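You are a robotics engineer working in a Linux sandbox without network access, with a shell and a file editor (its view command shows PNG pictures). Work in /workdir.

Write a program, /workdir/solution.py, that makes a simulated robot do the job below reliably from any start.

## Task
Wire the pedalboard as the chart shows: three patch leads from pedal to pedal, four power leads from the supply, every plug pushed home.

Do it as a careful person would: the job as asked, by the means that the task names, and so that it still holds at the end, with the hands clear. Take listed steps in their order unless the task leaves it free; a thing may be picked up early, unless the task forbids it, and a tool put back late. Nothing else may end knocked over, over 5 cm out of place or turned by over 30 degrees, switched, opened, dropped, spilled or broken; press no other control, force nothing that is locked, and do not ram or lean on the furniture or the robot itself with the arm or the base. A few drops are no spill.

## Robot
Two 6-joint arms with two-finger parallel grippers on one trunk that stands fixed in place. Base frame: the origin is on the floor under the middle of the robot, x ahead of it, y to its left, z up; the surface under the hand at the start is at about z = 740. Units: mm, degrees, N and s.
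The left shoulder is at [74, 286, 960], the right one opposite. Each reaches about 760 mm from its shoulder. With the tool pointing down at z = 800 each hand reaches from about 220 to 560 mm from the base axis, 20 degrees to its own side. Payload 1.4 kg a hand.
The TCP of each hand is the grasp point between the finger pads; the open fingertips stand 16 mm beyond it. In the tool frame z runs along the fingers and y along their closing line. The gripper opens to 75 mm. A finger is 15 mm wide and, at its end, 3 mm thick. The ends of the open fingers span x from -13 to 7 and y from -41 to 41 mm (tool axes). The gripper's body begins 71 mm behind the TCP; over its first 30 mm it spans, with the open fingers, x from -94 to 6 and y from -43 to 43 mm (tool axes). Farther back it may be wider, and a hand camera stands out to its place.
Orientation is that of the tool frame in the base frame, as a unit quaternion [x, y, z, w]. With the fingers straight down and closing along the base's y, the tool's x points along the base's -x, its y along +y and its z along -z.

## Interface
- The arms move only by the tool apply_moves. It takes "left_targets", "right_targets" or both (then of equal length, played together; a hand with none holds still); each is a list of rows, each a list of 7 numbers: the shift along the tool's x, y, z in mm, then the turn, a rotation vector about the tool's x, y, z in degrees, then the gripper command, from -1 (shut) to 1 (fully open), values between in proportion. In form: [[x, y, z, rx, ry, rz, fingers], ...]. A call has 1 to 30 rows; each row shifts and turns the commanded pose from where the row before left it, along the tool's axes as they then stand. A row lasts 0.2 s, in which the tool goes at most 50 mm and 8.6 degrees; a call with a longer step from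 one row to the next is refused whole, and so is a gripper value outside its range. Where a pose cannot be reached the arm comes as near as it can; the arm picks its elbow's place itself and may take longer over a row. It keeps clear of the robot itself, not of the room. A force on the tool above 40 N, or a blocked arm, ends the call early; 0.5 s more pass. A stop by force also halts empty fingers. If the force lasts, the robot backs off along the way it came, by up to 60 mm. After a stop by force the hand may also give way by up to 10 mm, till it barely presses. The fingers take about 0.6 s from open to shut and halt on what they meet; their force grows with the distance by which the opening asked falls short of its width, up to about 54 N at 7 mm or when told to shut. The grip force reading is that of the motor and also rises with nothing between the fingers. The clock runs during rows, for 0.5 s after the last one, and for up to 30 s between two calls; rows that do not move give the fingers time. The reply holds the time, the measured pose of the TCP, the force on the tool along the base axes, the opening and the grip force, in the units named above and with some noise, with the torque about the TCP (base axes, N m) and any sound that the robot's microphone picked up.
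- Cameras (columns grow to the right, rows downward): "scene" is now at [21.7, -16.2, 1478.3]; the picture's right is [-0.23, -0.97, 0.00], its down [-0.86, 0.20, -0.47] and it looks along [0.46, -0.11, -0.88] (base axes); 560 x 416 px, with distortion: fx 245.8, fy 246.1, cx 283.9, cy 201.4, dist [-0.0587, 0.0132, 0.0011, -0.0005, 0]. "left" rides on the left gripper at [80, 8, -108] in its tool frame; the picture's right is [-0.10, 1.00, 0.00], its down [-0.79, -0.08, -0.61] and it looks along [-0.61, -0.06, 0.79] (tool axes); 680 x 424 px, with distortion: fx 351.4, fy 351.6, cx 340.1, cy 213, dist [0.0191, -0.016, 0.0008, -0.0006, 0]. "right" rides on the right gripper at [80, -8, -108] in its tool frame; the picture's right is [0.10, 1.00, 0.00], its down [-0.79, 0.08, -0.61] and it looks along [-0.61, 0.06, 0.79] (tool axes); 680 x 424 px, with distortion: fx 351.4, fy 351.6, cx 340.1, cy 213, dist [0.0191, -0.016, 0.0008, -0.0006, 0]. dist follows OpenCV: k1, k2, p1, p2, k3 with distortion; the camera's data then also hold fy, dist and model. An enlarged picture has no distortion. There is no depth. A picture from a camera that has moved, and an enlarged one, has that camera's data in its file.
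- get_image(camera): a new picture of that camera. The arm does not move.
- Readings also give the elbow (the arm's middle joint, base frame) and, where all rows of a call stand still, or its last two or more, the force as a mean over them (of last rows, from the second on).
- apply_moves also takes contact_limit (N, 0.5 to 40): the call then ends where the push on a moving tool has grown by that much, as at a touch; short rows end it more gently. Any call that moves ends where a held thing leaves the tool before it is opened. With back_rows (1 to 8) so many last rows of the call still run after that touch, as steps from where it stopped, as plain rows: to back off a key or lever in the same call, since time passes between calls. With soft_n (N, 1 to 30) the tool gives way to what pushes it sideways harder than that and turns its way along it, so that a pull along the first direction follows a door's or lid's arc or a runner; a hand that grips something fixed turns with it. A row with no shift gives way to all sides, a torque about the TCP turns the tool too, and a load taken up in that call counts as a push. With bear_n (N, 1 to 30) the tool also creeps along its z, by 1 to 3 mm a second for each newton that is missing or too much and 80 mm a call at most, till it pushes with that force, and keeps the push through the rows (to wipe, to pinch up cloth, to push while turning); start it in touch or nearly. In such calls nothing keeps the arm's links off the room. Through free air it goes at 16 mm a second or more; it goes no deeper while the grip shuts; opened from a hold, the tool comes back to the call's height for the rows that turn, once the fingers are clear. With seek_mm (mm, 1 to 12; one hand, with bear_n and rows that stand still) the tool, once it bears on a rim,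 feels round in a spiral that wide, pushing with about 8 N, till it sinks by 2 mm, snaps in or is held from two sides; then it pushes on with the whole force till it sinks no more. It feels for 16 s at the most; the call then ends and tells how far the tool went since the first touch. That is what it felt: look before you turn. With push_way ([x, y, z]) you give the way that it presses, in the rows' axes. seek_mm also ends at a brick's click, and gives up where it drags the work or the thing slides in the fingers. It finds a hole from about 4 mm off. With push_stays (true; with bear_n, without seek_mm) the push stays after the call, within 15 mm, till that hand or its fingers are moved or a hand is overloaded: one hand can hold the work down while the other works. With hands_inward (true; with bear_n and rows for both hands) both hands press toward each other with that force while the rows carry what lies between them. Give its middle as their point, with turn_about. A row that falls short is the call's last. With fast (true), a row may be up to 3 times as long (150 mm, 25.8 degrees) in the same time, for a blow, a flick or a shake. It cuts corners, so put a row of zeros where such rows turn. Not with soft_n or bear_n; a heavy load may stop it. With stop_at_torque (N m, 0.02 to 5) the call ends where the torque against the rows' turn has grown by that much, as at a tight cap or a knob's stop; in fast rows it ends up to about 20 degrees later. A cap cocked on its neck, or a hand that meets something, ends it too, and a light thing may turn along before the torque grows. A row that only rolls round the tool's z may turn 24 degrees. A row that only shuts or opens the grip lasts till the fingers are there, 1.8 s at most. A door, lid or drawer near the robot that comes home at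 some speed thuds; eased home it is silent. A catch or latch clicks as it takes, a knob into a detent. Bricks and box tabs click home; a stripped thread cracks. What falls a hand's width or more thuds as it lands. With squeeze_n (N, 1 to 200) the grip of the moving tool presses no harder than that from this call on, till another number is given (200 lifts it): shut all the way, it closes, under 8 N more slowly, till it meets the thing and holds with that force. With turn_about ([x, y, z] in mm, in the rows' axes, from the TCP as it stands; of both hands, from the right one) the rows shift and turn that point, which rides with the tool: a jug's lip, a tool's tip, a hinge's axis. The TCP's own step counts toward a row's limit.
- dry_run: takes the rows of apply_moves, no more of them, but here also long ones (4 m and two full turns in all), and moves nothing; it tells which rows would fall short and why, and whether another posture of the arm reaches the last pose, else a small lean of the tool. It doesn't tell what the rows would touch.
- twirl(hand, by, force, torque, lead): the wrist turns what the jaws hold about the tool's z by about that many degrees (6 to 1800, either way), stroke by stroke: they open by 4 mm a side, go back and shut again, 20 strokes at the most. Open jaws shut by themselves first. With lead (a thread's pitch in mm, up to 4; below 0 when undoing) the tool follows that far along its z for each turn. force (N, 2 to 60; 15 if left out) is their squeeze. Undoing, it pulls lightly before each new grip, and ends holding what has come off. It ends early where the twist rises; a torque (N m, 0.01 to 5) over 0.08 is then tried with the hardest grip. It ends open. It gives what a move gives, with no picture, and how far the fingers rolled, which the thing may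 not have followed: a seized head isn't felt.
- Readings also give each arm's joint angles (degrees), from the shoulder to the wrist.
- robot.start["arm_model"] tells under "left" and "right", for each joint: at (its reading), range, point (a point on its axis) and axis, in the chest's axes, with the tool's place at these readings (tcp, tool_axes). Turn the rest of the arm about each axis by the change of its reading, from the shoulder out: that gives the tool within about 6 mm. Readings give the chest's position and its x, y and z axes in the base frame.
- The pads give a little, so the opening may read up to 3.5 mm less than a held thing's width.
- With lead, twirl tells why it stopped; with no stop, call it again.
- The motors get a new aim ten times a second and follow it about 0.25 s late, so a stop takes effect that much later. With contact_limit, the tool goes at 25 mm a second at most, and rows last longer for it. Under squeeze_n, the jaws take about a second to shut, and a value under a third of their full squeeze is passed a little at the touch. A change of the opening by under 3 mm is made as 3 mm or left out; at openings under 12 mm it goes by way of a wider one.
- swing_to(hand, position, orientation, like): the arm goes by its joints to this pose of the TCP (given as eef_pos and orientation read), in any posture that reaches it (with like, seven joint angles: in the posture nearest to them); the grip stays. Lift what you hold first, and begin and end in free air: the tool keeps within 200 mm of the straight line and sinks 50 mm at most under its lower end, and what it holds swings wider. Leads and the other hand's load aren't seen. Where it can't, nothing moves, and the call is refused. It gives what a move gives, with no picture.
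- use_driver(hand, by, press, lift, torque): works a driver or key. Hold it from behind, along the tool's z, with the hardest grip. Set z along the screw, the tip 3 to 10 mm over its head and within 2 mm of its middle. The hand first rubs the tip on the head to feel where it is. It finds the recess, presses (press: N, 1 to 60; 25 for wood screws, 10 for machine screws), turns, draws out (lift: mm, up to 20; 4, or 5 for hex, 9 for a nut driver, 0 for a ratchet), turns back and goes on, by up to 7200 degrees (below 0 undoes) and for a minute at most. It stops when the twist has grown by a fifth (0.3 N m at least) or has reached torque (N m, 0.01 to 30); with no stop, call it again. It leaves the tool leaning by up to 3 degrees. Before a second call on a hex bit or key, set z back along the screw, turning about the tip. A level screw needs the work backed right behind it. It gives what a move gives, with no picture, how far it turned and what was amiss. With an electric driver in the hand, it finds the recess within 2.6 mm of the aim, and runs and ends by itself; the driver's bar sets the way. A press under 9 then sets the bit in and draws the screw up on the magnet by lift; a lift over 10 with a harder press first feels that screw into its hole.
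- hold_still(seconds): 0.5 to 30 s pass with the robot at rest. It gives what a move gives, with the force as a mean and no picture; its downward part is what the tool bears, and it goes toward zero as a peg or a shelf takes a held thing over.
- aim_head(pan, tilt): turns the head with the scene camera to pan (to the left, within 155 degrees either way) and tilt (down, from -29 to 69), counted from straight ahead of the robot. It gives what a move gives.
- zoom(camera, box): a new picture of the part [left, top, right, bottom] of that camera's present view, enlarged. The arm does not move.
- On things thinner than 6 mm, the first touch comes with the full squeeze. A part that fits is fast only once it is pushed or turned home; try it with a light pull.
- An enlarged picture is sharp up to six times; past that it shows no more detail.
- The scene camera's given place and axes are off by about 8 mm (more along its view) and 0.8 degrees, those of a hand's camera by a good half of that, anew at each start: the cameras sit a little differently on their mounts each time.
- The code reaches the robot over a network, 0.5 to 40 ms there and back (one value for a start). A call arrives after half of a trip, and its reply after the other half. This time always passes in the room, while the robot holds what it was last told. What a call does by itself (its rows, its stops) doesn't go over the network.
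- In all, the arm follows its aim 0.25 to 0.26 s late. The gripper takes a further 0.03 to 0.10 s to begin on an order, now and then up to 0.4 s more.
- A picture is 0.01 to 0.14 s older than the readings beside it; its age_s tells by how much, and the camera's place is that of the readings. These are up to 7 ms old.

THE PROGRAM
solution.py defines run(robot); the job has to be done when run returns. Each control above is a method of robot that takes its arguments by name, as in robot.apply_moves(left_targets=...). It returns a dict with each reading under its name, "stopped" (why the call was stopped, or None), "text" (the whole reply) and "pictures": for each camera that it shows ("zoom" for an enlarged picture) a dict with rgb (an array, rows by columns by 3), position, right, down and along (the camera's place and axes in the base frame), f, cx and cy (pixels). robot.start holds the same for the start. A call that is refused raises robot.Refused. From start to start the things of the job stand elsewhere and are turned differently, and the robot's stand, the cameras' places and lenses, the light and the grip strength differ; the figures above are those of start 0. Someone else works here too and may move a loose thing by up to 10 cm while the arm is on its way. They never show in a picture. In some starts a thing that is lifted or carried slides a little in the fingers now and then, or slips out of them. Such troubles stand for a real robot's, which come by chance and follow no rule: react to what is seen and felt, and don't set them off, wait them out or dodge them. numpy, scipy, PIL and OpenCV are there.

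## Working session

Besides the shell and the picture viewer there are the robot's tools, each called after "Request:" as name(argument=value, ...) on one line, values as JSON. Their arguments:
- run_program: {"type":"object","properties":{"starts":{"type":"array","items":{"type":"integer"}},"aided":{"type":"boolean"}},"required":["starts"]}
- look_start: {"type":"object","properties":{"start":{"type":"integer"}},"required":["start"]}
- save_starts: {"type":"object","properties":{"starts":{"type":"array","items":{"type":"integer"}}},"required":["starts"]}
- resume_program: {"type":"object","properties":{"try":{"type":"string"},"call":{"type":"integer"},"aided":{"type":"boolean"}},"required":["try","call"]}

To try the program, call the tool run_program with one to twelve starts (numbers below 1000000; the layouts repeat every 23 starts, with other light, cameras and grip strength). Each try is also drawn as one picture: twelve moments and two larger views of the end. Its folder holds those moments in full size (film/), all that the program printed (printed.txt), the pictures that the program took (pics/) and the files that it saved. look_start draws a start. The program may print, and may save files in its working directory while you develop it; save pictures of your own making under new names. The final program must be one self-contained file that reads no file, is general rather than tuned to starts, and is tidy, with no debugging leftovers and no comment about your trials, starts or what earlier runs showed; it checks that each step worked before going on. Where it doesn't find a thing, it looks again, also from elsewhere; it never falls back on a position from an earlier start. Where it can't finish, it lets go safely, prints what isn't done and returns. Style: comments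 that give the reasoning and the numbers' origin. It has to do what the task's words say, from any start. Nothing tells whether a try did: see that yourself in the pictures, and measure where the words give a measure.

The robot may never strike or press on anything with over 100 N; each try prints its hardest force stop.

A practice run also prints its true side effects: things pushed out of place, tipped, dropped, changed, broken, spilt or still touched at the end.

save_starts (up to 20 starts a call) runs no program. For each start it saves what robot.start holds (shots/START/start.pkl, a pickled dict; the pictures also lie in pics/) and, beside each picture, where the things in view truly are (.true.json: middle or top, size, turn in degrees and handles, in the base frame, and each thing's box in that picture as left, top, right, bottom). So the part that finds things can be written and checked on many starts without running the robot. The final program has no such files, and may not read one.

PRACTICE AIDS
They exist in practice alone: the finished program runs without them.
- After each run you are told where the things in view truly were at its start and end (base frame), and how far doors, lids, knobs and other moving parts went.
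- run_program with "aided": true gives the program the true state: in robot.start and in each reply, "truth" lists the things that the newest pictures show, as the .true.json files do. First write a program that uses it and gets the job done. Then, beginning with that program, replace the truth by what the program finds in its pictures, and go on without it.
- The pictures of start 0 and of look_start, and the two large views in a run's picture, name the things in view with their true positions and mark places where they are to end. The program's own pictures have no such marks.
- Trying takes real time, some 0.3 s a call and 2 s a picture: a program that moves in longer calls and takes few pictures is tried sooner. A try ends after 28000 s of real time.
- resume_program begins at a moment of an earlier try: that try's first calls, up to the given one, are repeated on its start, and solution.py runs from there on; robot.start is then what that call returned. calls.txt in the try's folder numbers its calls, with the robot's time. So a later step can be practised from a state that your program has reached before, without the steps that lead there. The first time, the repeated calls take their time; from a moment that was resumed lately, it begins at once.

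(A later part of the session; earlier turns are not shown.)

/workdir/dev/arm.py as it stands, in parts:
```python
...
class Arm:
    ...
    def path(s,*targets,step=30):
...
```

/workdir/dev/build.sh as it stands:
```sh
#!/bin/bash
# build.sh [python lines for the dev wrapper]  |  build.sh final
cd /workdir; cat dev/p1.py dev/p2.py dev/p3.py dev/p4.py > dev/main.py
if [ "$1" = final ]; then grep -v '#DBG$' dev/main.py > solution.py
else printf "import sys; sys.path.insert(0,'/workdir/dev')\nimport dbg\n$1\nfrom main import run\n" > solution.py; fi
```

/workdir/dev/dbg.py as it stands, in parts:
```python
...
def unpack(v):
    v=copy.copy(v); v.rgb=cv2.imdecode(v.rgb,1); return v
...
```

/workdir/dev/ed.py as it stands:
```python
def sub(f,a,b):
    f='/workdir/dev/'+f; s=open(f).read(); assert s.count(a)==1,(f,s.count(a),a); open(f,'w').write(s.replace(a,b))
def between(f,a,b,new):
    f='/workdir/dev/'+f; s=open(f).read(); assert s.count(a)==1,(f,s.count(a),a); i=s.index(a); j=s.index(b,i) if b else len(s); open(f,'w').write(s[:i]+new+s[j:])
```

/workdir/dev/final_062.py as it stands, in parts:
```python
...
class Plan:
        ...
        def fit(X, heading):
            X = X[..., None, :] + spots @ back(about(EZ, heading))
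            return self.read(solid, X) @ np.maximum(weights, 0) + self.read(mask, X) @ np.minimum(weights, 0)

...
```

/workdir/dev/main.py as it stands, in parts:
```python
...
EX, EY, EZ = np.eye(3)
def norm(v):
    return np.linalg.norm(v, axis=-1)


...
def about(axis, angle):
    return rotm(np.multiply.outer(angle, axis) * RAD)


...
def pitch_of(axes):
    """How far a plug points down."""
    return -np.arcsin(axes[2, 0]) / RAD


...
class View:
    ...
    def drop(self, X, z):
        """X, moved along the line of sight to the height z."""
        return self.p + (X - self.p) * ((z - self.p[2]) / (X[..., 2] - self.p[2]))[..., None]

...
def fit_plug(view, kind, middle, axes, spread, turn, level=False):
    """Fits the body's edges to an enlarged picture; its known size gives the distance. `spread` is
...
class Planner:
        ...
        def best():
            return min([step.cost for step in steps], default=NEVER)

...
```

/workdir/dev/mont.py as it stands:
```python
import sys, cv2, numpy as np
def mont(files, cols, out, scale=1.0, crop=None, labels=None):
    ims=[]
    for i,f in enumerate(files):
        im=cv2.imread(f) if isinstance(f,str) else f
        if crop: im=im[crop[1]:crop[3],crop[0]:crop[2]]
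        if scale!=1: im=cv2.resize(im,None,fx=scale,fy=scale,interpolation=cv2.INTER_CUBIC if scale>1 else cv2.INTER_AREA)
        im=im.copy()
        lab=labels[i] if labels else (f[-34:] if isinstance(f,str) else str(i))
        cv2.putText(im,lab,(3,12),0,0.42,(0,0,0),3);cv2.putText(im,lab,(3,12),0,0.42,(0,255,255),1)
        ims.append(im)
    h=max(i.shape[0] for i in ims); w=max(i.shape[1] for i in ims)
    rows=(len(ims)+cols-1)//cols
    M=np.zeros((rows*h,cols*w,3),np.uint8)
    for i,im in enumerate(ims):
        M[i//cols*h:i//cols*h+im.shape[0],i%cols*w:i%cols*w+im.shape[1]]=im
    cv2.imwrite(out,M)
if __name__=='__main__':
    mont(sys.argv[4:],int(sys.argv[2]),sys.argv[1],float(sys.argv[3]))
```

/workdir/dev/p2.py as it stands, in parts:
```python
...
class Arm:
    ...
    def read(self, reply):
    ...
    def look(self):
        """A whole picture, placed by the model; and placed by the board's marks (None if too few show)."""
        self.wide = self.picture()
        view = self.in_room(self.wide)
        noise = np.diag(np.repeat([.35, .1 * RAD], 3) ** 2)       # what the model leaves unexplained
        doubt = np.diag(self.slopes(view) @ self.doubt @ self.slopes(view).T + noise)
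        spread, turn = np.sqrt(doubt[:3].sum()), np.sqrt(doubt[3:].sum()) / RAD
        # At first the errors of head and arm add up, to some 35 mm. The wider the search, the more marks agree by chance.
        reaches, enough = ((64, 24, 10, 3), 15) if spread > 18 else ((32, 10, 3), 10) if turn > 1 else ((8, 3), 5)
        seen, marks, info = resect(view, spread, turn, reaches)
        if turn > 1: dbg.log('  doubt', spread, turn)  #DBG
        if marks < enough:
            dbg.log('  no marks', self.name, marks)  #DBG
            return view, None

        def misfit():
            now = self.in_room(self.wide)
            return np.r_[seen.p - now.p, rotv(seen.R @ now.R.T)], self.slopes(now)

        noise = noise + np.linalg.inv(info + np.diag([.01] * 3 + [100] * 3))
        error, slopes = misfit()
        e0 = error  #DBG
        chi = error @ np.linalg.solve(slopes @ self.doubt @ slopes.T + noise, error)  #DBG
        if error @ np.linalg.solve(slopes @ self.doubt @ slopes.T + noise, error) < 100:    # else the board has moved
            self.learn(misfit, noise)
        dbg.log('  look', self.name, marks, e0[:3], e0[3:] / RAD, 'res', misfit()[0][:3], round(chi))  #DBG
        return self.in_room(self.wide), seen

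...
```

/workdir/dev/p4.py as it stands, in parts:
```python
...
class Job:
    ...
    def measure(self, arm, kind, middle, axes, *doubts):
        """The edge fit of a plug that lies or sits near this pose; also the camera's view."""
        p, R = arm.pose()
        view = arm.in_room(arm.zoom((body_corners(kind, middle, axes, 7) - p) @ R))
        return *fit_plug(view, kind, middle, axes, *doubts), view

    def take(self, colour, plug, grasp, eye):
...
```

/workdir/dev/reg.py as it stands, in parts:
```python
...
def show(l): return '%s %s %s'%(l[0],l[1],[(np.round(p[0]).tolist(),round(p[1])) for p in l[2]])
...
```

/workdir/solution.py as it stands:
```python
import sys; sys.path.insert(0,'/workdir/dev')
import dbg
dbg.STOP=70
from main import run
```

```bash
cd /workdir/dev; cat > roll2.py <<'E'
from off import *
import re
runs=[d for d in sorted(glob.glob('/workdir/runs/0[56]*_start*')) if os.path.basename(d)[:3] in ('055','058','063')][int(sys.argv[1])::2]
G=[];Hh=[]
def load(d,n):
    v,kind,m,A,sp,tu,p,R,s=pickle.load(open(f'{d}/d{n}_fit.pkl','rb'))[:9]; return dbg.unpack(v),kind,m,A,sp,tu,p,R,s
for d in runs:
    blocks=open(d+'/log.txt').read().split('== round ')[1:]
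    for blk in blocks:
        S=re.findall(r'<d(\d+)>\n  seat (\S+ \S+) \[.*?\] \[(\S+) ',blk)
        if len(S)>=14:
            for n,name,g in S:
                v,kind,m,A,sp,tu,p,R,s=load(d,n); p2,R2,s2=fit_plug(v,kind,m,A@about(EX,22.5),sp,tu)
                pin=lambda p,R: v.drop(p+R[:,0]*(kind.body/2+3),m[2])[0]
                G.append((d[-12:],name,kind.width,float(g),s,float(g)+pin(p2,R2)-pin(p,R),s2))
        H=re.findall(r'<d(\d+)>\n  hover',blk); hold=re.search(r'  hold \[(.*?)\]',blk)
        if H:
            v,kind,m,A,sp,tu,p,R,s=load(d,H[0]); p2,R2,s2=fit_plug(v,kind,m,A@about(EX,22.5),sp,tu)
            Hh.append((d[-12:],blk.split()[0],len(H),kind.width,(p-m)@A,pitch_of(R),s,(p2-m)@A,pitch_of(R2),s2,hold and hold.group(1),re.findall(r'MISS (.{25})',blk)))
pickle.dump((G,Hh),open(f'roll{sys.argv[1]}.pkl','wb'))
E
time (python roll2.py 0 & python roll2.py 1; wait); python - <<'E'
import pickle,numpy as np,dbg
a,b=(pickle.load(open(f'roll{i}.pkl','rb')) for i in (0,1)); G,H=a[0]+b[0],a[1]+b[1]
g=np.array([x[2:] for x in G]); best=np.where(g[:,4]>g[:,2],g[:,3],g[:,1])
for w in (13,10.3):
    k=g[:,0]==w; print(w,k.sum(),'old mean %.2f sd %.2f below -.5: %d'%(g[k,1].mean(),g[k,1].std(),(g[k,1]<-.5).sum()),'| both: mean %.2f sd %.2f below -.5: %d'%(best[k].mean(),best[k].std(),(best[k]<-.5).sum()),'rolled wins',(g[k,4]>g[k,2]).sum())
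for x,bb in zip(G,best):
    if abs(bb-x[3])>.45: dbg.log(*x)
print(len(H),'rolled wins',sum(x[9]>x[6] for x in H),'weak before',sum(x[6]<=1.8 for x in H),'weak now',sum(max(x[6],x[9])<=1.8 for x in H))
for x in H:
    if x[9]>x[6] and np.linalg.norm(x[4]-x[7])>2: dbg.log(*x)
E
```

```text
13 168 old mean 0.14 sd 0.28 below -.5: 5 | both: mean 0.13 sd 0.28 below -.5: 5 rolled wins 15
10.3 224 old mean 0.17 sd 0.19 below -.5: 0 | both: mean 0.17 sd 0.19 below -.5: 0 rolled wins 23
058_start363 supply 1 10.30 0.80 2.04 0.33 2.32
469 rolled wins 151 weak before 50 weak now 19
055_start299 8 2 13.00 [-0.6 3.2 6.3] 10.90 1.12 [3.2 3.7 1.8] 9.61 1.48 0.8 1.7 -0.3 ()
055_start308 7 4 13.00 [-6.3 0.7 6.0] 10.62 1.14 [-1.0 0.1 1.5] 8.76 1.92 -0.6 -0.3 1.4 ()
055_start308 14 6 10.30 [-1.9 1.8 4.3] 2.15 1.64 [2.2 1.9 1.2] 0.27 2.03 None ()
055_start311 13 1 10.30 [-2.2 0.0 1.3] 1.08 2.21 [-0.1 -0.0 -0.5] 0.31 2.34 1.3 0.2 -0.9 ()
055_start311 18 5 10.30 [4.1 0.6 -3.5] -2.50 1.70 [1.8 1.0 -1.5] -1.44 2.05 None (stopped in row 1 (left ha)
055_start311 19 5 10.30 [-5.4 -0.1 5.2] 0.71 1.52 [2.6 -0.5 -1.2] -0.17 2.00 0.6 -0.0 0.7 ()
055_start316 18 6 10.30 [-0.8 0.4 3.6] 7.83 1.34 [2.3 -0.4 0.8] 4.66 2.03 0.8 1.3 -0.8 ()
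055_start318 7 2 13.00 [-3.6 1.1 5.3] 2.07 1.34 [1.2 1.6 1.2] 2.87 2.07 0.1 1.3 1.2 ()
055_start318 9 4 10.30 [-6.0 0.3 4.9] 0.98 1.55 [1.5 -0.1 -0.8] 0.05 2.12 1.5 -0.7 -0.7 ()
055_start320 12 5 10.30 [-5.8 0.8 6.1] -0.34 1.43 [3.5 0.3 -2.0] -0.13 1.91 None (the fingers closed at 0.0)
058_start322 11 2 10.30 [0.6 1.0 2.2] 3.76 1.99 [3.0 1.1 0.3] 2.70 2.14 1.5 -0.2 0.6 ()
058_start324 3 6 13.00 [-5.4 2.9 11.2] 9.85 1.22 [2.3 3.9 5.5] 7.65 1.87 0.1 1.8 1.0 ()
058_start324 7 4 13.00 [-6.7 -0.5 7.9] 11.73 1.10 [-0.7 0.1 2.9] 10.79 2.25 -2.4 0.9 2.6 ()
058_start324 13 4 10.30 [-5.1 -0.4 3.0] 2.01 1.80 [-1.0 -0.2 0.1] 0.33 2.20 1.7 1.9 -1.8 ()
058_start326 10 3 10.30 [-5.0 0.6 1.6] 1.37 1.66 [-1.6 0.4 -0.8] -0.26 2.00 1.6 0.8 0.1 ()
058_start334 10 4 10.30 [-5.8 0.4 4.7] 1.25 1.58 [2.2 -0.0 -1.5] -1.39 2.04 None (out of the left arm's rea)
058_start334 11 4 10.30 [-5.2 0.3 4.3] 1.29 1.60 [2.0 -0.1 -1.3] -1.23 2.05 None (out of the left arm's rea)
058_start334 19 4 10.30 [-4.7 -0.3 4.3] 4.71 1.70 [0.0 0.2 0.0] 0.40 2.05 -0.6 1.6 -0.2 ()
058_start340 3 1 13.00 [-0.9 0.4 -0.3] 0.38 1.95 [0.8 0.4 -1.7] -0.36 2.01 None ()
063_start407 13 1 10.30 [-1.9 -0.3 1.9] 4.22 2.08 [0.0 -0.2 0.3] 3.81 2.41 -1.9 1.0 1.5 ()
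063_start411 19 6 10.30 [-4.4 -6.0 4.1] -2.54 1.06 [-6.0 -6.1 2.8] 3.36 1.25 None (the fingers closed at 1.2)
063_start411 20 4 10.30 [-3.0 0.1 -6.9] 2.08 0.78 [1.8 -3.9 -0.9] -0.30 2.05 None (a finger came down on som)
063_start411 21 4 10.30 [-3.8 -2.6 -9.2] 8.10 0.72 [6.1 -4.0 1.6] -2.34 0.73 None (a finger came down on som)
055_start301 10 2 13.00 [-1.2 2.8 0.4] -4.54 0.80 [-6.5 3.6 -3.5] -0.54 0.92 None (the fingers closed at 2.3)
055_start301 11 2 13.00 [-6.0 4.0 -2.9] -1.90 0.91 [-4.1 -5.7 -1.2] -0.07 0.92 None (the fingers closed at 2.1)
055_start310 16 4 13.00 [-5.2 0.8 5.5] 7.87 1.31 [-0.6 0.2 1.5] 8.68 2.09 None (the fingers closed at 0.0)
055_start310 17 4 13.00 [-8.3 0.9 7.8] 11.05 1.41 [-1.2 0.3 1.9] 8.74 2.13 None (the fingers closed at 0.0)
055_start310 18 4 13.00 [-5.4 0.6 5.2] 7.43 1.17 [-2.3 0.1 2.4] 8.90 2.14 -1.8 -0.3 1.3 ()
055_start315 16 1 10.30 [-3.2 0.3 1.6] 0.34 2.03 [-1.4 0.2 0.3] -0.18 2.22 2.0 0.3 -0.3 ()
055_start321 9 4 10.30 [-6.6 -0.9 4.9] 4.23 1.74 [-0.5 -0.5 -0.3] -0.17 2.23 3.2 1.9 -0.7 ()
055_start321 15 6 10.30 [-0.0 0.8 -0.5] -4.06 0.87 [-7.9 5.1 -4.8] 2.83 1.08 4.1 1.8 -2.4 ()
058_start325 11 1 10.30 [-3.8 -0.9 2.2] 1.13 1.97 [-1.1 -0.8 0.2] 0.29 2.28 -0.4 -1.9 0.7 ()
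058_start327 11 4 10.30 [0.5 -2.0 -0.3] 0.62 0.95 [-0.4 -1.5 3.2] 18.56 2.07 2.8 1.0 5.8 ()
058_start327 14 3 10.30 [-7.3 -0.4 6.0] 1.47 1.53 [1.1 0.4 -0.5] -0.64 2.21 -1.2 2.1 1.2 ()
058_start333 8 4 13.00 [-6.8 0.8 6.2] 9.58 1.14 [-1.3 0.2 1.7] 8.56 1.92 0.3 0.5 0.6 ()
058_start338 12 4 10.30 [-4.8 -1.0 3.9] 6.97 1.72 [-1.4 -0.6 1.0] 4.53 2.17 -3.2 1.1 1.7 ()
063_start403 9 4 13.00 [-5.4 -0.1 4.4] 8.95 1.06 [-2.1 0.0 1.9] 8.38 1.97 1.4 0.4 0.1 ()
063_start403 12 4 10.30 [-5.5 0.2 4.3] 1.26 1.46 [1.7 -0.1 -1.2] -0.27 2.10 None (out of the left arm's rea)
063_start410 13 4 10.30 [-5.8 -0.1 5.5] 5.50 1.76 [0.4 0.6 -0.5] -0.25 2.27 None (the fingers closed at 0.0)
063_start410 17 4 10.30 [-7.9 -0.9 6.1] 0.11 1.57 [-0.8 -0.6 0.0] -0.28 2.23 0.1 -0.8 0.2 ()
real	2m35.650s
user	4m43.192s
sys	0m10.123s
```

```bash
cd /workdir/dev; python - <<'E'
from ed import sub
sub('p4.py',"""        return *fit_plug(view, kind, middle, axes, *doubts), view
""","""        # Its cable may have rolled it onto an edge, half a face round; then other edges show.
        fits = [fit_plug(view, kind, middle, axes @ about(EX, roll), *doubts) for roll in (0, 22.5)]
        return *max(fits, key=lambda fit: fit[2]), view
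""")
sub('p2.py',"add up, to some 35 mm.","add up, to some 40 mm.")
E
for f in p1 p2 p3 p4; do cp $f.py $f.064; done; ./build.sh final && python lint.py; cd /workdir; python -c "import solution" && wc solution.py; rm -rf __pycache__; grep -nE "dbg|DBG|open\(|pickle|/workdir|truth" solution.py; cp solution.py dev/final_064.py; md5sum solution.py; diff dev/final_062.py solution.py
```

```text
unused def run
undefined []
1881 lines; longest 136 ; over 140: 0
  1880  14675 107373 solution.py
8764caf518875cdf00cdd31c3cdd6a39  solution.py
695,696c695,698
<         seen, marks, info = resect(view, spread, turn, (32, 10, 3) if turn > 1 else (8, 3))
<         if marks < (10 if turn > 1 else 5):
---
>         # At first the errors of head and arm add up, to some 40 mm. The wider the search, the more marks agree by chance.
>         reaches, enough = ((64, 24, 10, 3), 15) if spread > 18 else ((32, 10, 3), 10) if turn > 1 else ((8, 3), 5)
>         seen, marks, info = resect(view, spread, turn, reaches)
>         if marks < enough:
1513c1515,1517
<         return *fit_plug(view, kind, middle, axes, *doubts), view
---
>         # Its cable may have rolled it onto an edge, half a face round; then other edges show.
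>         fits = [fit_plug(view, kind, middle, axes @ about(EX, roll), *doubts) for roll in (0, 22.5)]
>         return *max(fits, key=lambda fit: fit[2]), view
1824,1830c1828,1841
<     def wire(self):
<         for arm in self.arms:
<             self.park(arm)
<         self.locate_board()
<         for arm in self.arms:
<             self.calibrate(arm)
<         self.work()
---
>     def prepare(self):
>         """Finds the board and ties both arms to it; whether that has worked."""
>         for _ in range(3):
>             try:
>                 for arm in self.arms:
>                     self.park(arm)
>                 self.locate_board()
>                 for arm in self.arms:
>                     self.calibrate(arm)
>                 return True
>             except Miss as why:
>                 print(f'Setting up failed, for {why}')
>                 self.clear()
>         return False
1832c1843,1844
<     def work(self):
---
>     def wire(self):
>         """Plug by plug. One that stands out is pushed home before the next is taken."""
1862c1874,1875
<         job.wire()
---
>         if job.prepare():
>             job.wire()
```

Request:
run_program(starts=[412,413,414,415,416,417,418,419,420,421,422,423])

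```text
start 412: the program ran to its end; ended at 1253 s after 778 calls; force stops 0; side effects: none; picture: runs/064_start412/film.png
truly, at the start (base frame, mm): orange patch lead middle [418.0, 115.0, 743.0]; orange patch plug middle [416.0, 218.0, 746.0], turned -158.0 degrees; orange patch plug middle [420.0, 12.0, 746.0], turned -158.0 degrees; orange patch lead middle [410.0, -218.0, 743.0]; orange patch plug middle [427.0, -116.0, 746.0], turned -169.0 degrees; orange patch plug middle [393.0, -319.0, 746.0], turned -169.0 degrees; blue patch lead middle [354.0, 91.0, 743.0]; blue patch plug middle [372.0, 270.0, 746.0], turned -168.0 degrees; blue patch plug middle [336.0, -88.0, 746.0], turned -167.0 degrees; black power lead middle [460.0, 135.0, 742.0]; black power plug middle [450.0, 287.0, 745.0], turned -166.0 degrees; black power plug middle [471.0, -17.0, 745.0], turned -166.0 degrees; white power lead middle [455.0, -233.0, 742.0]; white power plug middle [464.0, -125.0, 745.0], turned -172.0 degrees; white power plug middle [445.0, -342.0, 745.0], turned -173.0 degrees; white power lead middle [500.0, 160.0, 742.0]
truly, at the end (base frame, mm): orange patch lead middle [481.0, 188.0, 775.0]; orange patch plug middle [545.0, 203.0, 781.0], turned 73.0 degrees; orange patch plug middle [545.0, 159.0, 781.0], turned -90.0 degrees; orange patch lead middle [478.0, -194.0, 775.0]; orange patch plug middle [542.0, -177.0, 781.0], turned 78.0 degrees; orange patch plug middle [542.0, -221.0, 781.0], turned 116.0 degrees; blue patch lead middle [458.0, -2.0, 766.0]; blue patch plug middle [545.0, 97.0, 781.0], turned 78.0 degrees; blue patch plug middle [543.0, -115.0, 781.0], turned 148.0 degrees; black power lead middle [472.0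, 141.0, 770.0]; black power plug middle [537.0, 36.0, 781.0], turned 71.0 degrees; black power plug middle [538.0, 234.0, 781.0], turned 91.0 degrees; white power lead middle [483.0, -79.0, 775.0]; white power plug middle [536.0, -24.0, 781.0], turned -90.0 degrees; white power plug middle [535.0, -146.0, 781.0], turned -104.0 degrees; white power lead middle [485.0, 75.0, 777.0]
All seven leads are in.

start 413: the program ran to its end; ended at 1193 s after 809 calls; force stops 0; side effects: none; picture: runs/064_start413/film.png
truly, at the start (base frame, mm): orange patch lead middle [304.0, 227.0, 743.0]; orange patch plug middle [309.0, 330.0, 746.0], turned -162.0 degrees; orange patch plug middle [300.0, 124.0, 746.0], turned -162.0 degrees; orange patch lead middle [310.0, -64.0, 743.0]; orange patch plug middle [312.0, 39.0, 746.0], turned -160.0 degrees; orange patch plug middle [308.0, -167.0, 746.0], turned -160.0 degrees; blue patch lead middle [248.0, 115.0, 743.0]; blue patch plug middle [245.0, 295.0, 746.0], turned -161.0 degrees; blue patch plug middle [250.0, -65.0, 746.0], turned -160.0 degrees; black power lead middle [385.0, 94.0, 745.0]; black power plug middle [383.0, 245.0, 745.0], turned -169.0 degrees; black power plug middle [412.0, -58.0, 745.0], turned -173.0 degrees; white power lead middle [330.0, -151.0, 742.0]; white power plug middle [338.0, -42.0, 745.0], turned -171.0 degrees; white power plug middle [322.0, -259.0, 745.0], turned -173.0 degrees; white power lead middle [398.0, 213.0, 742.0]
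truly, at the end (base frame, mm): orange patch lead middle [439.0, 257.0, 776.0]; orange patch plug middle [505.0, 267.0, 781.0], turned 67.0 degrees; orange patch plug middle [500.0, 223.0, 781.0], turned -96.0 degrees; orange patch lead middle [399.0, -118.0, 774.0]; orange patch plug middle [464.0, -111.0, 781.0], turned -95.0 degrees; orange patch plug middle [460.0, -155.0, 781.0], turned 98.0 degrees; blue patch lead middle [399.0, 75.0, 768.0]; blue patch plug middle [493.0, 161.0, 781.0], turned -78.0 degrees; blue patch plug middle [471.0, -50.0, 781.0], turned 126.0 degrees; black power lead middle [424.0, 212.0, 776.0]; black power plug middle [479.0, 101.0, 781.0], turned 64.0 degrees; black power plug middle [501.0, 298.0, 781.0], turned 85.0 degrees; white power lead middle [415.0, -7.0, 775.0]; white power plug middle [460.0, -80.0, 781.0], turned 23.0 degrees; white power plug middle [473.0, 41.0, 781.0], turned 85.0 degrees; white power lead middle [438.0, 133.0, 789.0]
All seven leads are in.

start 414: the program ran to its end; ended at 1158 s after 786 calls; force stops 0; side effects: none; picture: runs/064_start414/film.png
truly, at the start (base frame, mm): orange patch lead middle [298.0, 83.0, 743.0]; orange patch plug middle [319.0, 184.0, 746.0], turned -54.0 degrees; orange patch plug middle [281.0, -19.0, 747.0], turned 136.0 degrees; orange patch lead middle [313.0, -253.0, 743.0]; orange patch plug middle [321.0, -151.0, 746.0], turned -164.0 degrees; orange patch plug middle [305.0, -356.0, 746.0], turned -164.0 degrees; blue patch lead middle [276.0, 11.0, 743.0]; blue patch plug middle [274.0, 193.0, 746.0], turned 168.0 degrees; blue patch plug middle [278.0, -166.0, 746.0], turned -165.0 degrees; black power lead middle [357.0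, 87.0, 742.0]; black power plug middle [372.0, 238.0, 745.0], turned -176.0 degrees; black power plug middle [340.0, -64.0, 745.0], turned -176.0 degrees; white power lead middle [441.0, -301.0, 742.0]; white power plug middle [442.0, -192.0, 745.0], turned -168.0 degrees; white power plug middle [440.0, -410.0, 745.0], turned -169.0 degrees; white power lead middle [459.0, 19.0, 742.0]
truly, at the end (base frame, mm): orange patch lead middle [434.0, 77.0, 775.0]; orange patch plug middle [498.0, 96.0, 781.0], turned 81.0 degrees; orange patch plug middle [500.0, 52.0, 781.0], turned -88.0 degrees; orange patch lead middle [454.0, -300.0, 775.0]; orange patch plug middle [517.0, -283.0, 781.0], turned 82.0 degrees; orange patch plug middle [519.0, -327.0, 781.0], turned 115.0 degrees; blue patch lead middle [422.0, -113.0, 766.0]; blue patch plug middle [503.0, -10.0, 781.0], turned -81.0 degrees; blue patch plug middle [514.0, -221.0, 781.0], turned -146.0 degrees; black power lead middle [429.0, 33.0, 771.0]; black power plug middle [499.0, -71.0, 781.0], turned 92.0 degrees; black power plug middle [489.0, 127.0, 781.0], turned -174.0 degrees; white power lead middle [444.0, -36.0, 777.0]; white power plug middle [494.0, 21.0, 782.0], turned -103.0 degrees; white power lead middle [451.0, -189.0, 775.0]; white power plug middle [508.0, -253.0, 781.0], turned -94.0 degrees
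All seven leads are in.

start 415: the program ran to its end; ended at 1205 s after 816 calls; force stops 0; side effects: none; picture: runs/064_start415/film.png
truly, at the start (base frame, mm): orange patch lead middle [296.0, 222.0, 743.0]; orange patch plug middle [299.0, 325.0, 746.0], turned -161.0 degrees; orange patch plug middle [292.0, 119.0, 746.0], turned -161.0 degrees; orange patch lead middle [312.0, -94.0, 743.0]; orange patch plug middle [326.0, 8.0, 746.0], turned -167.0 degrees; orange patch plug middle [299.0, -197.0, 746.0], turned -167.0 degrees; blue patch lead middle [229.0, -35.0, 743.0]; blue patch plug middle [231.0, 144.0, 746.0], turned -163.0 degrees; blue patch plug middle [227.0, -215.0, 746.0], turned -162.0 degrees; black power lead middle [373.0, 163.0, 742.0]; black power plug middle [381.0, 314.0, 745.0], turned -173.0 degrees; black power plug middle [369.0, 10.0, 745.0], turned -172.0 degrees; white power lead middle [362.0, -176.0, 742.0]; white power plug middle [352.0, -68.0, 745.0], turned -161.0 degrees; white power plug middle [373.0, -285.0, 745.0], turned -163.0 degrees; white power lead middle [409.0, 225.0, 742.0]
truly, at the end (base frame, mm): orange patch lead middle [396.0, 194.0, 775.0]; orange patch plug middle [458.0, 215.0, 781.0], turned 83.0 degrees; orange patch plug middle [462.0, 171.0, 781.0], turned -91.0 degrees; orange patch lead middle [432.0, -182.0, 775.0]; orange patch plug middle [498.0, -207.0, 781.0], turned -36.0 degrees; orange patch plug middle [494.0, -163.0, 781.0], turned -102.0 degrees; blue patch lead middle [393.0, 4.0, 765.0]; blue patch plug middle [468.0, 110.0, 781.0], turned -84.0 degrees; blue patch plug middle [488.0, -101.0, 781.0], turned -85.0 degrees; black power lead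 middle [393.0, 149.0, 768.0]; black power plug middle [448.0, 245.0, 781.0], turned -33.0 degrees; black power plug middle [467.0, 49.0, 781.0], turned -93.0 degrees; white power lead middle [424.0, -74.0, 779.0]; white power plug middle [472.0, -11.0, 781.0], turned 95.0 degrees; white power lead middle [411.0, 82.0, 774.0]; white power plug middle [458.0, 140.0, 781.0], turned 3.0 degrees
All seven leads are in.

start 416: the program ran to its end; ended at 1617 s after 1024 calls; force stops 0; side effects: none; picture: runs/064_start416/film.png
truly, at the start (base frame, mm): orange patch lead middle [235.0, 128.0, 743.0]; orange patch plug middle [205.0, 226.0, 746.0], turned -142.0 degrees; orange patch plug middle [266.0, 29.0, 746.0], turned -142.0 degrees; orange patch lead middle [234.0, -231.0, 747.0]; orange patch plug middle [257.0, -131.0, 746.0], turned 168.0 degrees; orange patch plug middle [218.0, -333.0, 747.0], turned -14.0 degrees; blue patch lead middle [237.0, -167.0, 743.0]; blue patch plug middle [217.0, 12.0, 746.0], turned -156.0 degrees; blue patch plug middle [256.0, -346.0, 746.0], turned -158.0 degrees; black power lead middle [347.0, -5.0, 742.0]; black power plug middle [327.0, 146.0, 745.0], turned -163.0 degrees; black power plug middle [366.0, -156.0, 745.0], turned -165.0 degrees; white power lead middle [330.0, -181.0, 742.0]; white power plug middle [328.0, -72.0, 745.0], turned -166.0 degrees; white power plug middle [332.0, -290.0, 745.0], turned -167.0 degrees; white power lead middle [371.0, 137.0, 742.0]
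truly, at the end (base frame, mm): orange patch lead middle [338.0, 143.0, 771.0]; orange patch plug middle [399.0, 154.0, 781.0], turned -88.0 degrees; orange patch plug middle [399.0, 109.0, 781.0], turned 95.0 degrees; orange patch lead middle [332.0, -241.0, 775.0]; orange patch plug middle [395.0, -226.0, 781.0], turned 88.0 degrees; orange patch plug middle [394.0, -270.0, 781.0], turned 90.0 degrees; blue patch lead middle [313.0, -48.0, 767.0]; blue patch plug middle [398.0, 48.0, 781.0], turned -78.0 degrees; blue patch plug middle [395.0, -164.0, 781.0], turned 143.0 degrees; black power lead middle [328.0, 94.0, 769.0]; black power plug middle [393.0, 185.0, 781.0], turned -4.0 degrees; black power plug middle [390.0, -13.0, 780.0], turned -93.0 degrees; white power lead middle [335.0, -128.0, 774.0]; white power plug middle [387.0, -195.0, 781.0], turned 71.0 degrees; white power plug middle [389.0, -73.0, 781.0], turned 90.0 degrees; white power lead middle [343.0, 21.0, 779.0]
Once more, for out of the left arm's reach
Once more, for out of the left arm's reach
Once more, for the left arm fell short
Once more, for the left arm fell short
Once more, for the left arm fell short
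Once more, for the left arm fell short
Once more, for its cable has caught on something
Once more, for its cable has caught on something
Once more, for the fingers closed at 0.0 mm, not on the plug alone
All seven leads are in.

start 417: the program ran to its end; ended at 1164 s after 775 calls; force stops 0; side effects: none; picture: runs/064_start417/film.png
truly, at the start (base frame, mm): orange patch lead middle [318.0, 218.0, 745.0]; orange patch plug middle [312.0, 321.0, 747.0], turned -89.0 degrees; orange patch plug middle [322.0, 115.0, 747.0], turned -89.0 degrees; orange patch lead middle [297.0, -98.0, 743.0]; orange patch plug middle [295.0, 5.0, 746.0], turned -158.0 degrees; orange patch plug middle [299.0, -201.0, 746.0], turned -158.0 degrees; blue patch lead middle [235.0, 26.0, 743.0]; blue patch plug middle [229.0, 206.0, 746.0], turned -160.0 degrees; blue patch plug middle [241.0, -154.0, 746.0], turned -159.0 degrees; black power lead middle [313.0, 224.0, 742.0]; black power plug middle [275.0, 368.0, 745.0], turned -156.0 degrees; black power plug middle [357.0, 81.0, 745.0], turned -39.0 degrees; white power lead middle [368.0, -111.0, 742.0]; white power plug middle [352.0, -3.0, 745.0], turned -158.0 degrees; white power plug middle [385.0, -219.0, 745.0], turned -160.0 degrees; white power lead middle [364.0, 284.0, 742.0]
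truly, at the end (base frame, mm): orange patch lead middle [440.0, 250.0, 773.0]; orange patch plug middle [503.0, 255.0, 781.0], turned 71.0 degrees; orange patch plug middle [499.0, 211.0, 781.0], turned -94.0 degrees; orange patch lead middle [402.0, -131.0, 774.0]; orange patch plug middle [466.0, -123.0, 781.0], turned -93.0 degrees; orange patch plug middle [462.0, -167.0, 781.0], turned 97.0 degrees; blue patch lead middle [400.0, 62.0, 768.0]; blue patch plug middle [493.0, 149.0, 781.0], turned -70.0 degrees; blue patch plug middle [473.0, -61.0, 781.0], turned -143.0 degrees; black power lead middle [424.0, 201.0, 773.0]; black power plug middle [480.0, 90.0, 781.0], turned 28.0 degrees; black power plug middle [499.0, 286.0, 781.0], turned 85.0 degrees; white power lead middle [417.0, -19.0, 775.0]; white power plug middle [462.0, -92.0, 781.0], turned 31.0 degrees; white power plug middle [474.0, 30.0, 781.0], turned 85.0 degrees; white power lead middle [432.0, 133.0, 780.0]
All seven leads are in.

start 418: the program ran to its end; ended at 1111 s after 733 calls; force stops 0; side effects: none; picture: runs/064_start418/film.png
truly, at the start (base frame, mm): orange patch lead middle [277.0, 165.0, 743.0]; orange patch plug middle [282.0, 268.0, 746.0], turned -162.0 degrees; orange patch plug middle [272.0, 62.0, 746.0], turned -162.0 degrees; orange patch lead middle [314.0, -151.0, 743.0]; orange patch plug middle [308.0, -48.0, 746.0], turned -156.0 degrees; orange patch plug middle [320.0, -254.0, 746.0], turned -156.0 degrees; blue patch lead middle [253.0, -1.0, 743.0]; blue patch plug middle [238.0, 178.0, 746.0], turned -157.0 degrees; blue patch plug middle [267.0, -180.0, 746.0], turned -157.0 degrees; black power lead middle [354.0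, 119.0, 742.0]; black power plug middle [340.0, 270.0, 745.0], turned -165.0 degrees; black power plug middle [368.0, -32.0, 745.0], turned -163.0 degrees; white power lead middle [405.0, -226.0, 743.0]; white power plug middle [448.0, -126.0, 746.0], turned -114.0 degrees; white power plug middle [361.0, -326.0, 745.0], turned 172.0 degrees; white power lead middle [392.0, 129.0, 744.0]
truly, at the end (base frame, mm): orange patch lead middle [427.0, 185.0, 775.0]; orange patch plug middle [491.0, 203.0, 781.0], turned 79.0 degrees; orange patch plug middle [492.0, 158.0, 781.0], turned -92.0 degrees; orange patch lead middle [443.0, -195.0, 773.0]; orange patch plug middle [506.0, -177.0, 781.0], turned 80.0 degrees; orange patch plug middle [508.0, -221.0, 781.0], turned 102.0 degrees; blue patch lead middle [415.0, -4.0, 766.0]; blue patch plug middle [495.0, 97.0, 781.0], turned -80.0 degrees; blue patch plug middle [504.0, -115.0, 781.0], turned 162.0 degrees; black power lead middle [421.0, 141.0, 772.0]; black power plug middle [482.0, 233.0, 781.0], turned -49.0 degrees; black power plug middle [490.0, 36.0, 781.0], turned -90.0 degrees; white power lead middle [442.0, -82.0, 776.0]; white power plug middle [493.0, -24.0, 781.0], turned -90.0 degrees; white power plug middle [498.0, -146.0, 781.0], turned 111.0 degrees; white power lead middle [436.0, 71.0, 778.0]
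All seven leads are in.

start 419: the program ran to its end; ended at 3112 s after 1522 calls; force stops 0; side effects: none; picture: runs/064_start419/film.png
truly, at the start (base frame, mm): orange patch lead middle [316.0, 221.0, 743.0]; orange patch plug middle [312.0, 324.0, 746.0], turned -157.0 degrees; orange patch plug middle [320.0, 118.0, 746.0], turned -157.0 degrees; orange patch lead middle [305.0, -167.0, 743.0]; orange patch plug middle [314.0, -64.0, 746.0], turned -164.0 degrees; orange patch plug middle [297.0, -269.0, 746.0], turned -164.0 degrees; blue patch lead middle [265.0, -20.0, 743.0]; blue patch plug middle [271.0, 160.0, 746.0], turned -164.0 degrees; blue patch plug middle [260.0, -199.0, 746.0], turned -163.0 degrees; black power lead middle [395.0, 71.0, 742.0]; black power plug middle [354.0, 218.0, 745.0], turned -155.0 degrees; black power plug middle [435.0, -76.0, 745.0], turned -155.0 degrees; white power lead middle [409.0, -201.0, 743.0]; white power plug middle [359.0, -105.0, 745.0], turned 17.0 degrees; white power plug middle [457.0, -296.0, 745.0], turned -136.0 degrees; white power lead middle [438.0, 231.0, 742.0]
truly, at the end (base frame, mm): orange patch lead middle [313.0, 219.0, 743.0]; orange patch plug middle [313.0, 322.0, 747.0], turned 1.0 degrees; orange patch plug middle [312.0, 115.0, 746.0], turned 180.0 degrees; orange patch lead middle [439.0, -141.0, 774.0]; orange patch plug middle [503.0, -130.0, 781.0], turned -93.0 degrees; orange patch plug middle [501.0, -174.0, 781.0], turned 100.0 degrees; blue patch lead middle [413.0, 57.0, 756.0]; blue patch plug middle [506.0, -68.0, 781.0], turned -60.0 degrees; blue patch plug middle [429.0, 226.0, 747.0], turned 126.0 degrees; black power lead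 middle [388.0, 128.0, 743.0]; black power plug middle [365.0, 278.0, 746.0], turned -172.0 degrees; black power plug middle [446.0, -14.0, 746.0], turned 34.0 degrees; white power lead middle [409.0, -201.0, 743.0]; white power plug middle [359.0, -105.0, 745.0], turned 23.0 degrees; white power plug middle [457.0, -296.0, 745.0], turned -136.0 degrees; white power lead middle [442.0, 193.0, 743.0]
s seen
Once more, for its cable no longer lies where it was seen
Once more, for its cable no longer lies where it was seen
Once more, for it no longer lies where it was seen
Once more, for it no longer lies where it was seen
Once more, for it no longer lies where it was seen
Once more, for it no longer lies where it was seen
Once more, for its cable no longer lies where it was seen
Once more, for its cable no longer lies where it was seen
Once more, for out of the right arm's reach
Once more, for it no longer lies where it was seen
Once more, for it no longer lies where it was seen
Once more, for it no longer lies where it was seen
Once more, for its cable no longer lies where it was seen
Once more, for it no longer lies where it was seen
Once more, for its cable no longer lies where it was seen
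Once more, for it no longer lies where it was seen
Once more, for out of the right arm's reach
Once more, for it no longer lies where it was seen
Once more, for it no longer lies where it was seen
Once more, for it no longer lies where it was seen
Once more, for it no longer lies where it was seen
Once more, for the fingers closed at 0.0 mm, not on the plug alone
Once more, for the fingers closed at 0.0 mm, not on the plug alone
Once more, for the fingers closed at 0.0 mm, not on the plug alone
Once more, for it no longer lies where it was seen
Once more, for a finger came down on something
Once more, for the fingers closed at 0.0 mm, not on the plug alone
Once more, for the fingers closed at 0.0 mm, not on the plug alone
Once more, for the fingers closed at 0.0 mm, not on the plug alone
Once more, for a finger came down on something
Once more, for it no longer lies where it was seen
Once more, for its cable no longer lies where it was seen
Once more, for its cable no longer lies where it was seen
Once more, for its cable no longer lies where it was seen
Once more, for its cable no longer lies where it was seen
Once more, for its cable no longer lies where it was seen
Once more, for its cable no longer lies where it was seen
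Once more, for its cable no longer lies where it was seen
Once more, for the fingers closed at 0.0 mm, not on the plug alone
left arm: the left arm fell short
Once more, for its cable no longer lies where it was seen
Once more, for it no longer lies where it was seen
Once more, for its cable no longer lies where it was seen
Not done: DRIVE OUT, PHASE IN, PHASE OUT, DRIVE 9V, supply 1, PHASE 9V, supply 2, supply 3, DELAY 9V, supply 4, REVERB 9V

start 420: the program ran to its end; ended at 1121 s after 759 calls; force stops 0; side effects: none; picture: runs/064_start420/film.png
truly, at the start (base frame, mm): orange patch lead middle [299.0, 124.0, 743.0]; orange patch plug middle [293.0, 227.0, 746.0], turned -156.0 degrees; orange patch plug middle [305.0, 21.0, 746.0], turned -156.0 degrees; orange patch lead middle [294.0, -198.0, 743.0]; orange patch plug middle [297.0, -95.0, 746.0], turned -161.0 degrees; orange patch plug middle [291.0, -301.0, 746.0], turned -161.0 degrees; blue patch lead middle [247.0, -37.0, 743.0]; blue patch plug middle [241.0, 143.0, 746.0], turned -160.0 degrees; blue patch plug middle [253.0, -216.0, 746.0], turned -159.0 degrees; black power lead middle [350.0, 106.0, 742.0]; black power plug middle [349.0, 258.0, 745.0], turned -170.0 degrees; black power plug middle [350.0, -46.0, 745.0], turned -170.0 degrees; white power lead middle [332.0, -218.0, 742.0]; white power plug middle [328.0, -109.0, 745.0], turned -165.0 degrees; white power plug middle [337.0, -327.0, 745.0], turned -166.0 degrees; white power lead middle [434.0, 175.0, 742.0]
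truly, at the end (base frame, mm): orange patch lead middle [403.0, 183.0, 775.0]; orange patch plug middle [465.0, 206.0, 781.0], turned 85.0 degrees; orange patch plug middle [470.0, 162.0, 781.0], turned -85.0 degrees; orange patch lead middle [442.0, -193.0, 774.0]; orange patch plug middle [504.0, -172.0, 781.0], turned 87.0 degrees; orange patch plug middle [509.0, -216.0, 781.0], turned 108.0 degrees; blue patch lead middle [402.0, -4.0, 767.0]; blue patch plug middle [476.0, 100.0, 781.0], turned -3.0 degrees; blue patch plug middle [498.0, -110.0, 781.0], turned -139.0 degrees; black power lead middle [400.0, 140.0, 772.0]; black power plug middle [455.0, 236.0, 781.0], turned 11.0 degrees; black power plug middle [475.0, 39.0, 781.0], turned -97.0 degrees; white power lead middle [434.0, -81.0, 774.0]; white power plug middle [494.0, -142.0, 781.0], turned 54.0 degrees; white power plug middle [481.0, -21.0, 781.0], turned 97.0 degrees; white power lead middle [419.0, 71.0, 778.0]
All seven leads are in.

start 421: the program ran to its end; ended at 1194 s after 812 calls; force stops 0; side effects: none; picture: runs/064_start421/film.png
truly, at the start (base frame, mm): orange patch lead middle [301.0, 280.0, 743.0]; orange patch plug middle [318.0, 382.0, 746.0], turned -84.0 degrees; orange patch plug middle [283.0, 178.0, 747.0], turned 134.0 degrees; orange patch lead middle [332.0, -20.0, 743.0]; orange patch plug middle [332.0, 83.0, 746.0], turned -160.0 degrees; orange patch plug middle [332.0, -123.0, 746.0], turned -160.0 degrees; blue patch lead middle [262.0, 191.0, 743.0]; blue patch plug middle [247.0, 370.0, 746.0], turned -159.0 degrees; blue patch plug middle [277.0, 12.0, 746.0], turned -157.0 degrees; black power lead middle [436.0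, 126.0, 742.0]; black power plug middle [447.0, 278.0, 745.0], turned -174.0 degrees; black power plug middle [425.0, -26.0, 745.0], turned -174.0 degrees; white power lead middle [326.0, -98.0, 744.0]; white power plug middle [363.0, 4.0, 745.0], turned -176.0 degrees; white power plug middle [297.0, -204.0, 745.0], turned -179.0 degrees; white power lead middle [396.0, 276.0, 742.0]
truly, at the end (base frame, mm): orange patch lead middle [418.0, -66.0, 774.0]; orange patch plug middle [482.0, -56.0, 781.0], turned -71.0 degrees; orange patch plug middle [479.0, -101.0, 781.0], turned 94.0 degrees; orange patch lead middle [444.0, 311.0, 771.0]; orange patch plug middle [507.0, 323.0, 781.0], turned 78.0 degrees; orange patch plug middle [504.0, 278.0, 781.0], turned 90.0 degrees; blue patch lead middle [410.0, 126.0, 767.0]; blue patch plug middle [500.0, 217.0, 781.0], turned -77.0 degrees; blue patch plug middle [486.0, 5.0, 781.0], turned 109.0 degrees; black power lead middle [432.0, 268.0, 773.0]; black power plug middle [502.0, 354.0, 781.0], turned 82.0 degrees; black power plug middle [489.0, 156.0, 781.0], turned -95.0 degrees; white power lead middle [439.0, 196.0, 780.0]; white power plug middle [487.0, 126.0, 781.0], turned 86.0 degrees; white power plug middle [495.0, 248.0, 781.0], turned -118.0 degrees; white power lead middle [428.0, 45.0, 776.0]
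Once more, for a finger came down on something
All seven leads are in.

start 422: the program ran to its end; ended at 1206 s after 795 calls; force stops 0; side effects: none; picture: runs/064_start422/film.png
truly, at the start (base frame, mm): orange patch lead middle [364.0, 240.0, 743.0]; orange patch plug middle [352.0, 343.0, 746.0], turned -152.0 degrees; orange patch plug middle [377.0, 138.0, 746.0], turned -152.0 degrees; orange patch lead middle [380.0, -82.0, 743.0]; orange patch plug middle [382.0, 21.0, 746.0], turned -160.0 degrees; orange patch plug middle [378.0, -185.0, 746.0], turned -160.0 degrees; blue patch lead middle [290.0, 70.0, 743.0]; blue patch plug middle [298.0, 250.0, 746.0], turned -165.0 degrees; blue patch plug middle [281.0, -109.0, 746.0], turned -164.0 degrees; black power lead middle [436.0, 136.0, 742.0]; black power plug middle [392.0, 281.0, 745.0], turned -153.0 degrees; black power plug middle [479.0, -10.0, 745.0], turned -80.0 degrees; white power lead middle [492.0, -51.0, 746.0]; white power plug middle [493.0, 58.0, 745.0], turned -162.0 degrees; white power plug middle [489.0, -159.0, 745.0], turned 4.0 degrees; white power lead middle [502.0, 269.0, 742.0]
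truly, at the end (base frame, mm): orange patch lead middle [488.0, 286.0, 776.0]; orange patch plug middle [552.0, 303.0, 781.0], turned 78.0 degrees; orange patch plug middle [552.0, 258.0, 781.0], turned -93.0 degrees; orange patch lead middle [488.0, -93.0, 774.0]; orange patch plug middle [552.0, -78.0, 781.0], turned -27.0 degrees; orange patch plug middle [552.0, -122.0, 781.0], turned 100.0 degrees; blue patch lead middle [468.0, 100.0, 767.0]; blue patch plug middle [552.0, 196.0, 781.0], turned -44.0 degrees; blue patch plug middle [552.0, -15.0, 781.0], turned 138.0 degrees; black power lead middle [479.0, 243.0, 774.0]; black power plug middle [545.0, 333.0, 781.0], turned -1.0 degrees; black power plug middle [545.0, 136.0, 781.0], turned -97.0 degrees; white power lead middle [492.0, 173.0, 776.0]; white power plug middle [545.0, 227.0, 781.0], turned -85.0 degrees; white power plug middle [545.0, 106.0, 781.0], turned -91.0 degrees; white power lead middle [493.0, 22.0, 778.0]
All seven leads are in.

start 423: the program ran to its end; ended at 1178 s after 795 calls; force stops 0; side effects: none; picture: runs/064_start423/film.png
truly, at the start (base frame, mm): orange patch lead middle [326.0, 320.0, 743.0]; orange patch plug middle [296.0, 418.0, 746.0], turned -142.0 degrees; orange patch plug middle [357.0, 222.0, 746.0], turned -142.0 degrees; orange patch lead middle [331.0, -57.0, 743.0]; orange patch plug middle [347.0, 45.0, 746.0], turned -168.0 degrees; orange patch plug middle [315.0, -158.0, 746.0], turned -168.0 degrees; blue patch lead middle [284.0, 149.0, 743.0]; blue patch plug middle [280.0, 328.0, 746.0], turned -161.0 degrees; blue patch plug middle [288.0, -31.0, 746.0], turned -160.0 degrees; black power lead middle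 [376.0, 268.0, 742.0]; black power plug middle [379.0, 420.0, 745.0], turned -171.0 degrees; black power plug middle [373.0, 116.0, 745.0], turned -171.0 degrees; white power lead middle [394.0, -58.0, 742.0]; white power plug middle [392.0, 51.0, 745.0], turned -165.0 degrees; white power plug middle [397.0, -167.0, 745.0], turned -167.0 degrees; white power lead middle [436.0, 215.0, 742.0]
truly, at the end (base frame, mm): orange patch lead middle [454.0, 312.0, 776.0]; orange patch plug middle [516.0, 323.0, 781.0], turned -90.0 degrees; orange patch plug middle [517.0, 279.0, 781.0], turned 97.0 degrees; orange patch lead middle [454.0, -71.0, 774.0]; orange patch plug middle [517.0, -57.0, 781.0], turned -89.0 degrees; orange patch plug middle [518.0, -101.0, 781.0], turned 107.0 degrees; blue patch lead middle [433.0, 119.0, 765.0]; blue patch plug middle [517.0, 217.0, 781.0], turned -61.0 degrees; blue patch plug middle [517.0, 5.0, 781.0], turned -152.0 degrees; black power lead middle [445.0, -24.0, 776.0]; black power plug middle [510.0, 66.0, 781.0], turned 34.0 degrees; white power lead middle [457.0, 40.0, 774.0]; white power plug middle [510.0, 96.0, 781.0], turned 161.0 degrees; white power lead middle [458.0, 195.0, 778.0]; white power plug middle [510.0, 126.0, 781.0], turned 89.0 degrees; white power plug middle [509.0, 248.0, 781.0], turned -87.0 degrees
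All seven leads are in.
```

```bash
cd /workdir/runs/064_start419; head -30 printed.txt; wc -l printed.txt; ls pics | wc -l; ls pics | grep png | head -70 | tr '\n' ' '
```

```text
Once more, for it no longer lies where it was seen
Once more, for it no longer lies where it was seen
Once more, for a finger came down on something
Once more, for it no longer lies where it was seen
Once more, for a finger came down on something
Once more, for a finger came down on something
Once more, for the left arm fell short
left arm: it found no way there; nothing moved
Once more, for the left arm fell short
Once more, for it no longer lies where it was seen
Once more, for it no longer lies where it was seen
Once more, for it no longer lies where it was seen
Once more, for it no longer lies where it was seen
Once more, for its cable no longer lies where it was seen
Once more, for it no longer lies where it was seen
Once more, for it no longer lies where it was seen
Once more, for it no longer lies where it was seen
Once more, for its cable no longer lies where it was seen
Once more, for its cable no longer lies where it was seen
Once more, for its cable no longer lies where it was seen
Once more, for it no longer lies where it was seen
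Once more, for it no longer lies where it was seen
Once more, for it no longer lies where it was seen
Once more, for it no longer lies where it was seen
Once more, for its cable no longer lies where it was seen
Once more, for its cable no longer lies where it was seen
Once more, for out of the right arm's reach
Once more, for it no longer lies where it was seen
Once more, for it no longer lies where it was seen
Once more, for it no longer lies where it was seen
62 printed.txt
754
000_left.png 000_right.png 000_scene.png 005_scene.png 006_zoom.png 008_left.png 011_left.png 013_left.png 015_left.png 018_left.png 020_left.png 023_left.png 025_left.png 028_left.png 032_right.png 034_right.png 037_right.png 039_right.png 041_right.png 044_zoom.png 045_zoom.png 048_left.png 053_zoom.png 054_zoom.png 057_left.png 062_zoom.png 063_zoom.png 067_left.png 068_zoom.png 069_zoom.png 081_zoom.png 082_zoom.png 085_right.png 086_zoom.png 092_zoom.png 1001_right.png 1002_zoom.png 1003_zoom.png 100_right.png 1018_zoom.png 1019_zoom.png 101_zoom.png 1022_right.png 1023_zoom.png 1041_zoom.png 1042_zoom.png 1045_right.png 1063_zoom.png 1064_zoom.png 1066_right.png 1082_zoom.png 1083_zoom.png 1087_right.png 1102_zoom.png 1103_zoom.png 1105_left.png 1109_zoom.png 1110_zoom.png 1112_left.png 1116_zoom.png 1117_zoom.png 1120_right.png 1137_zoom.png 1138_zoom.png 1140_left.png 1144_zoom.png 1145_zoom.png 1146_zoom.png 1147_zoom.png 1149_left.png 
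```

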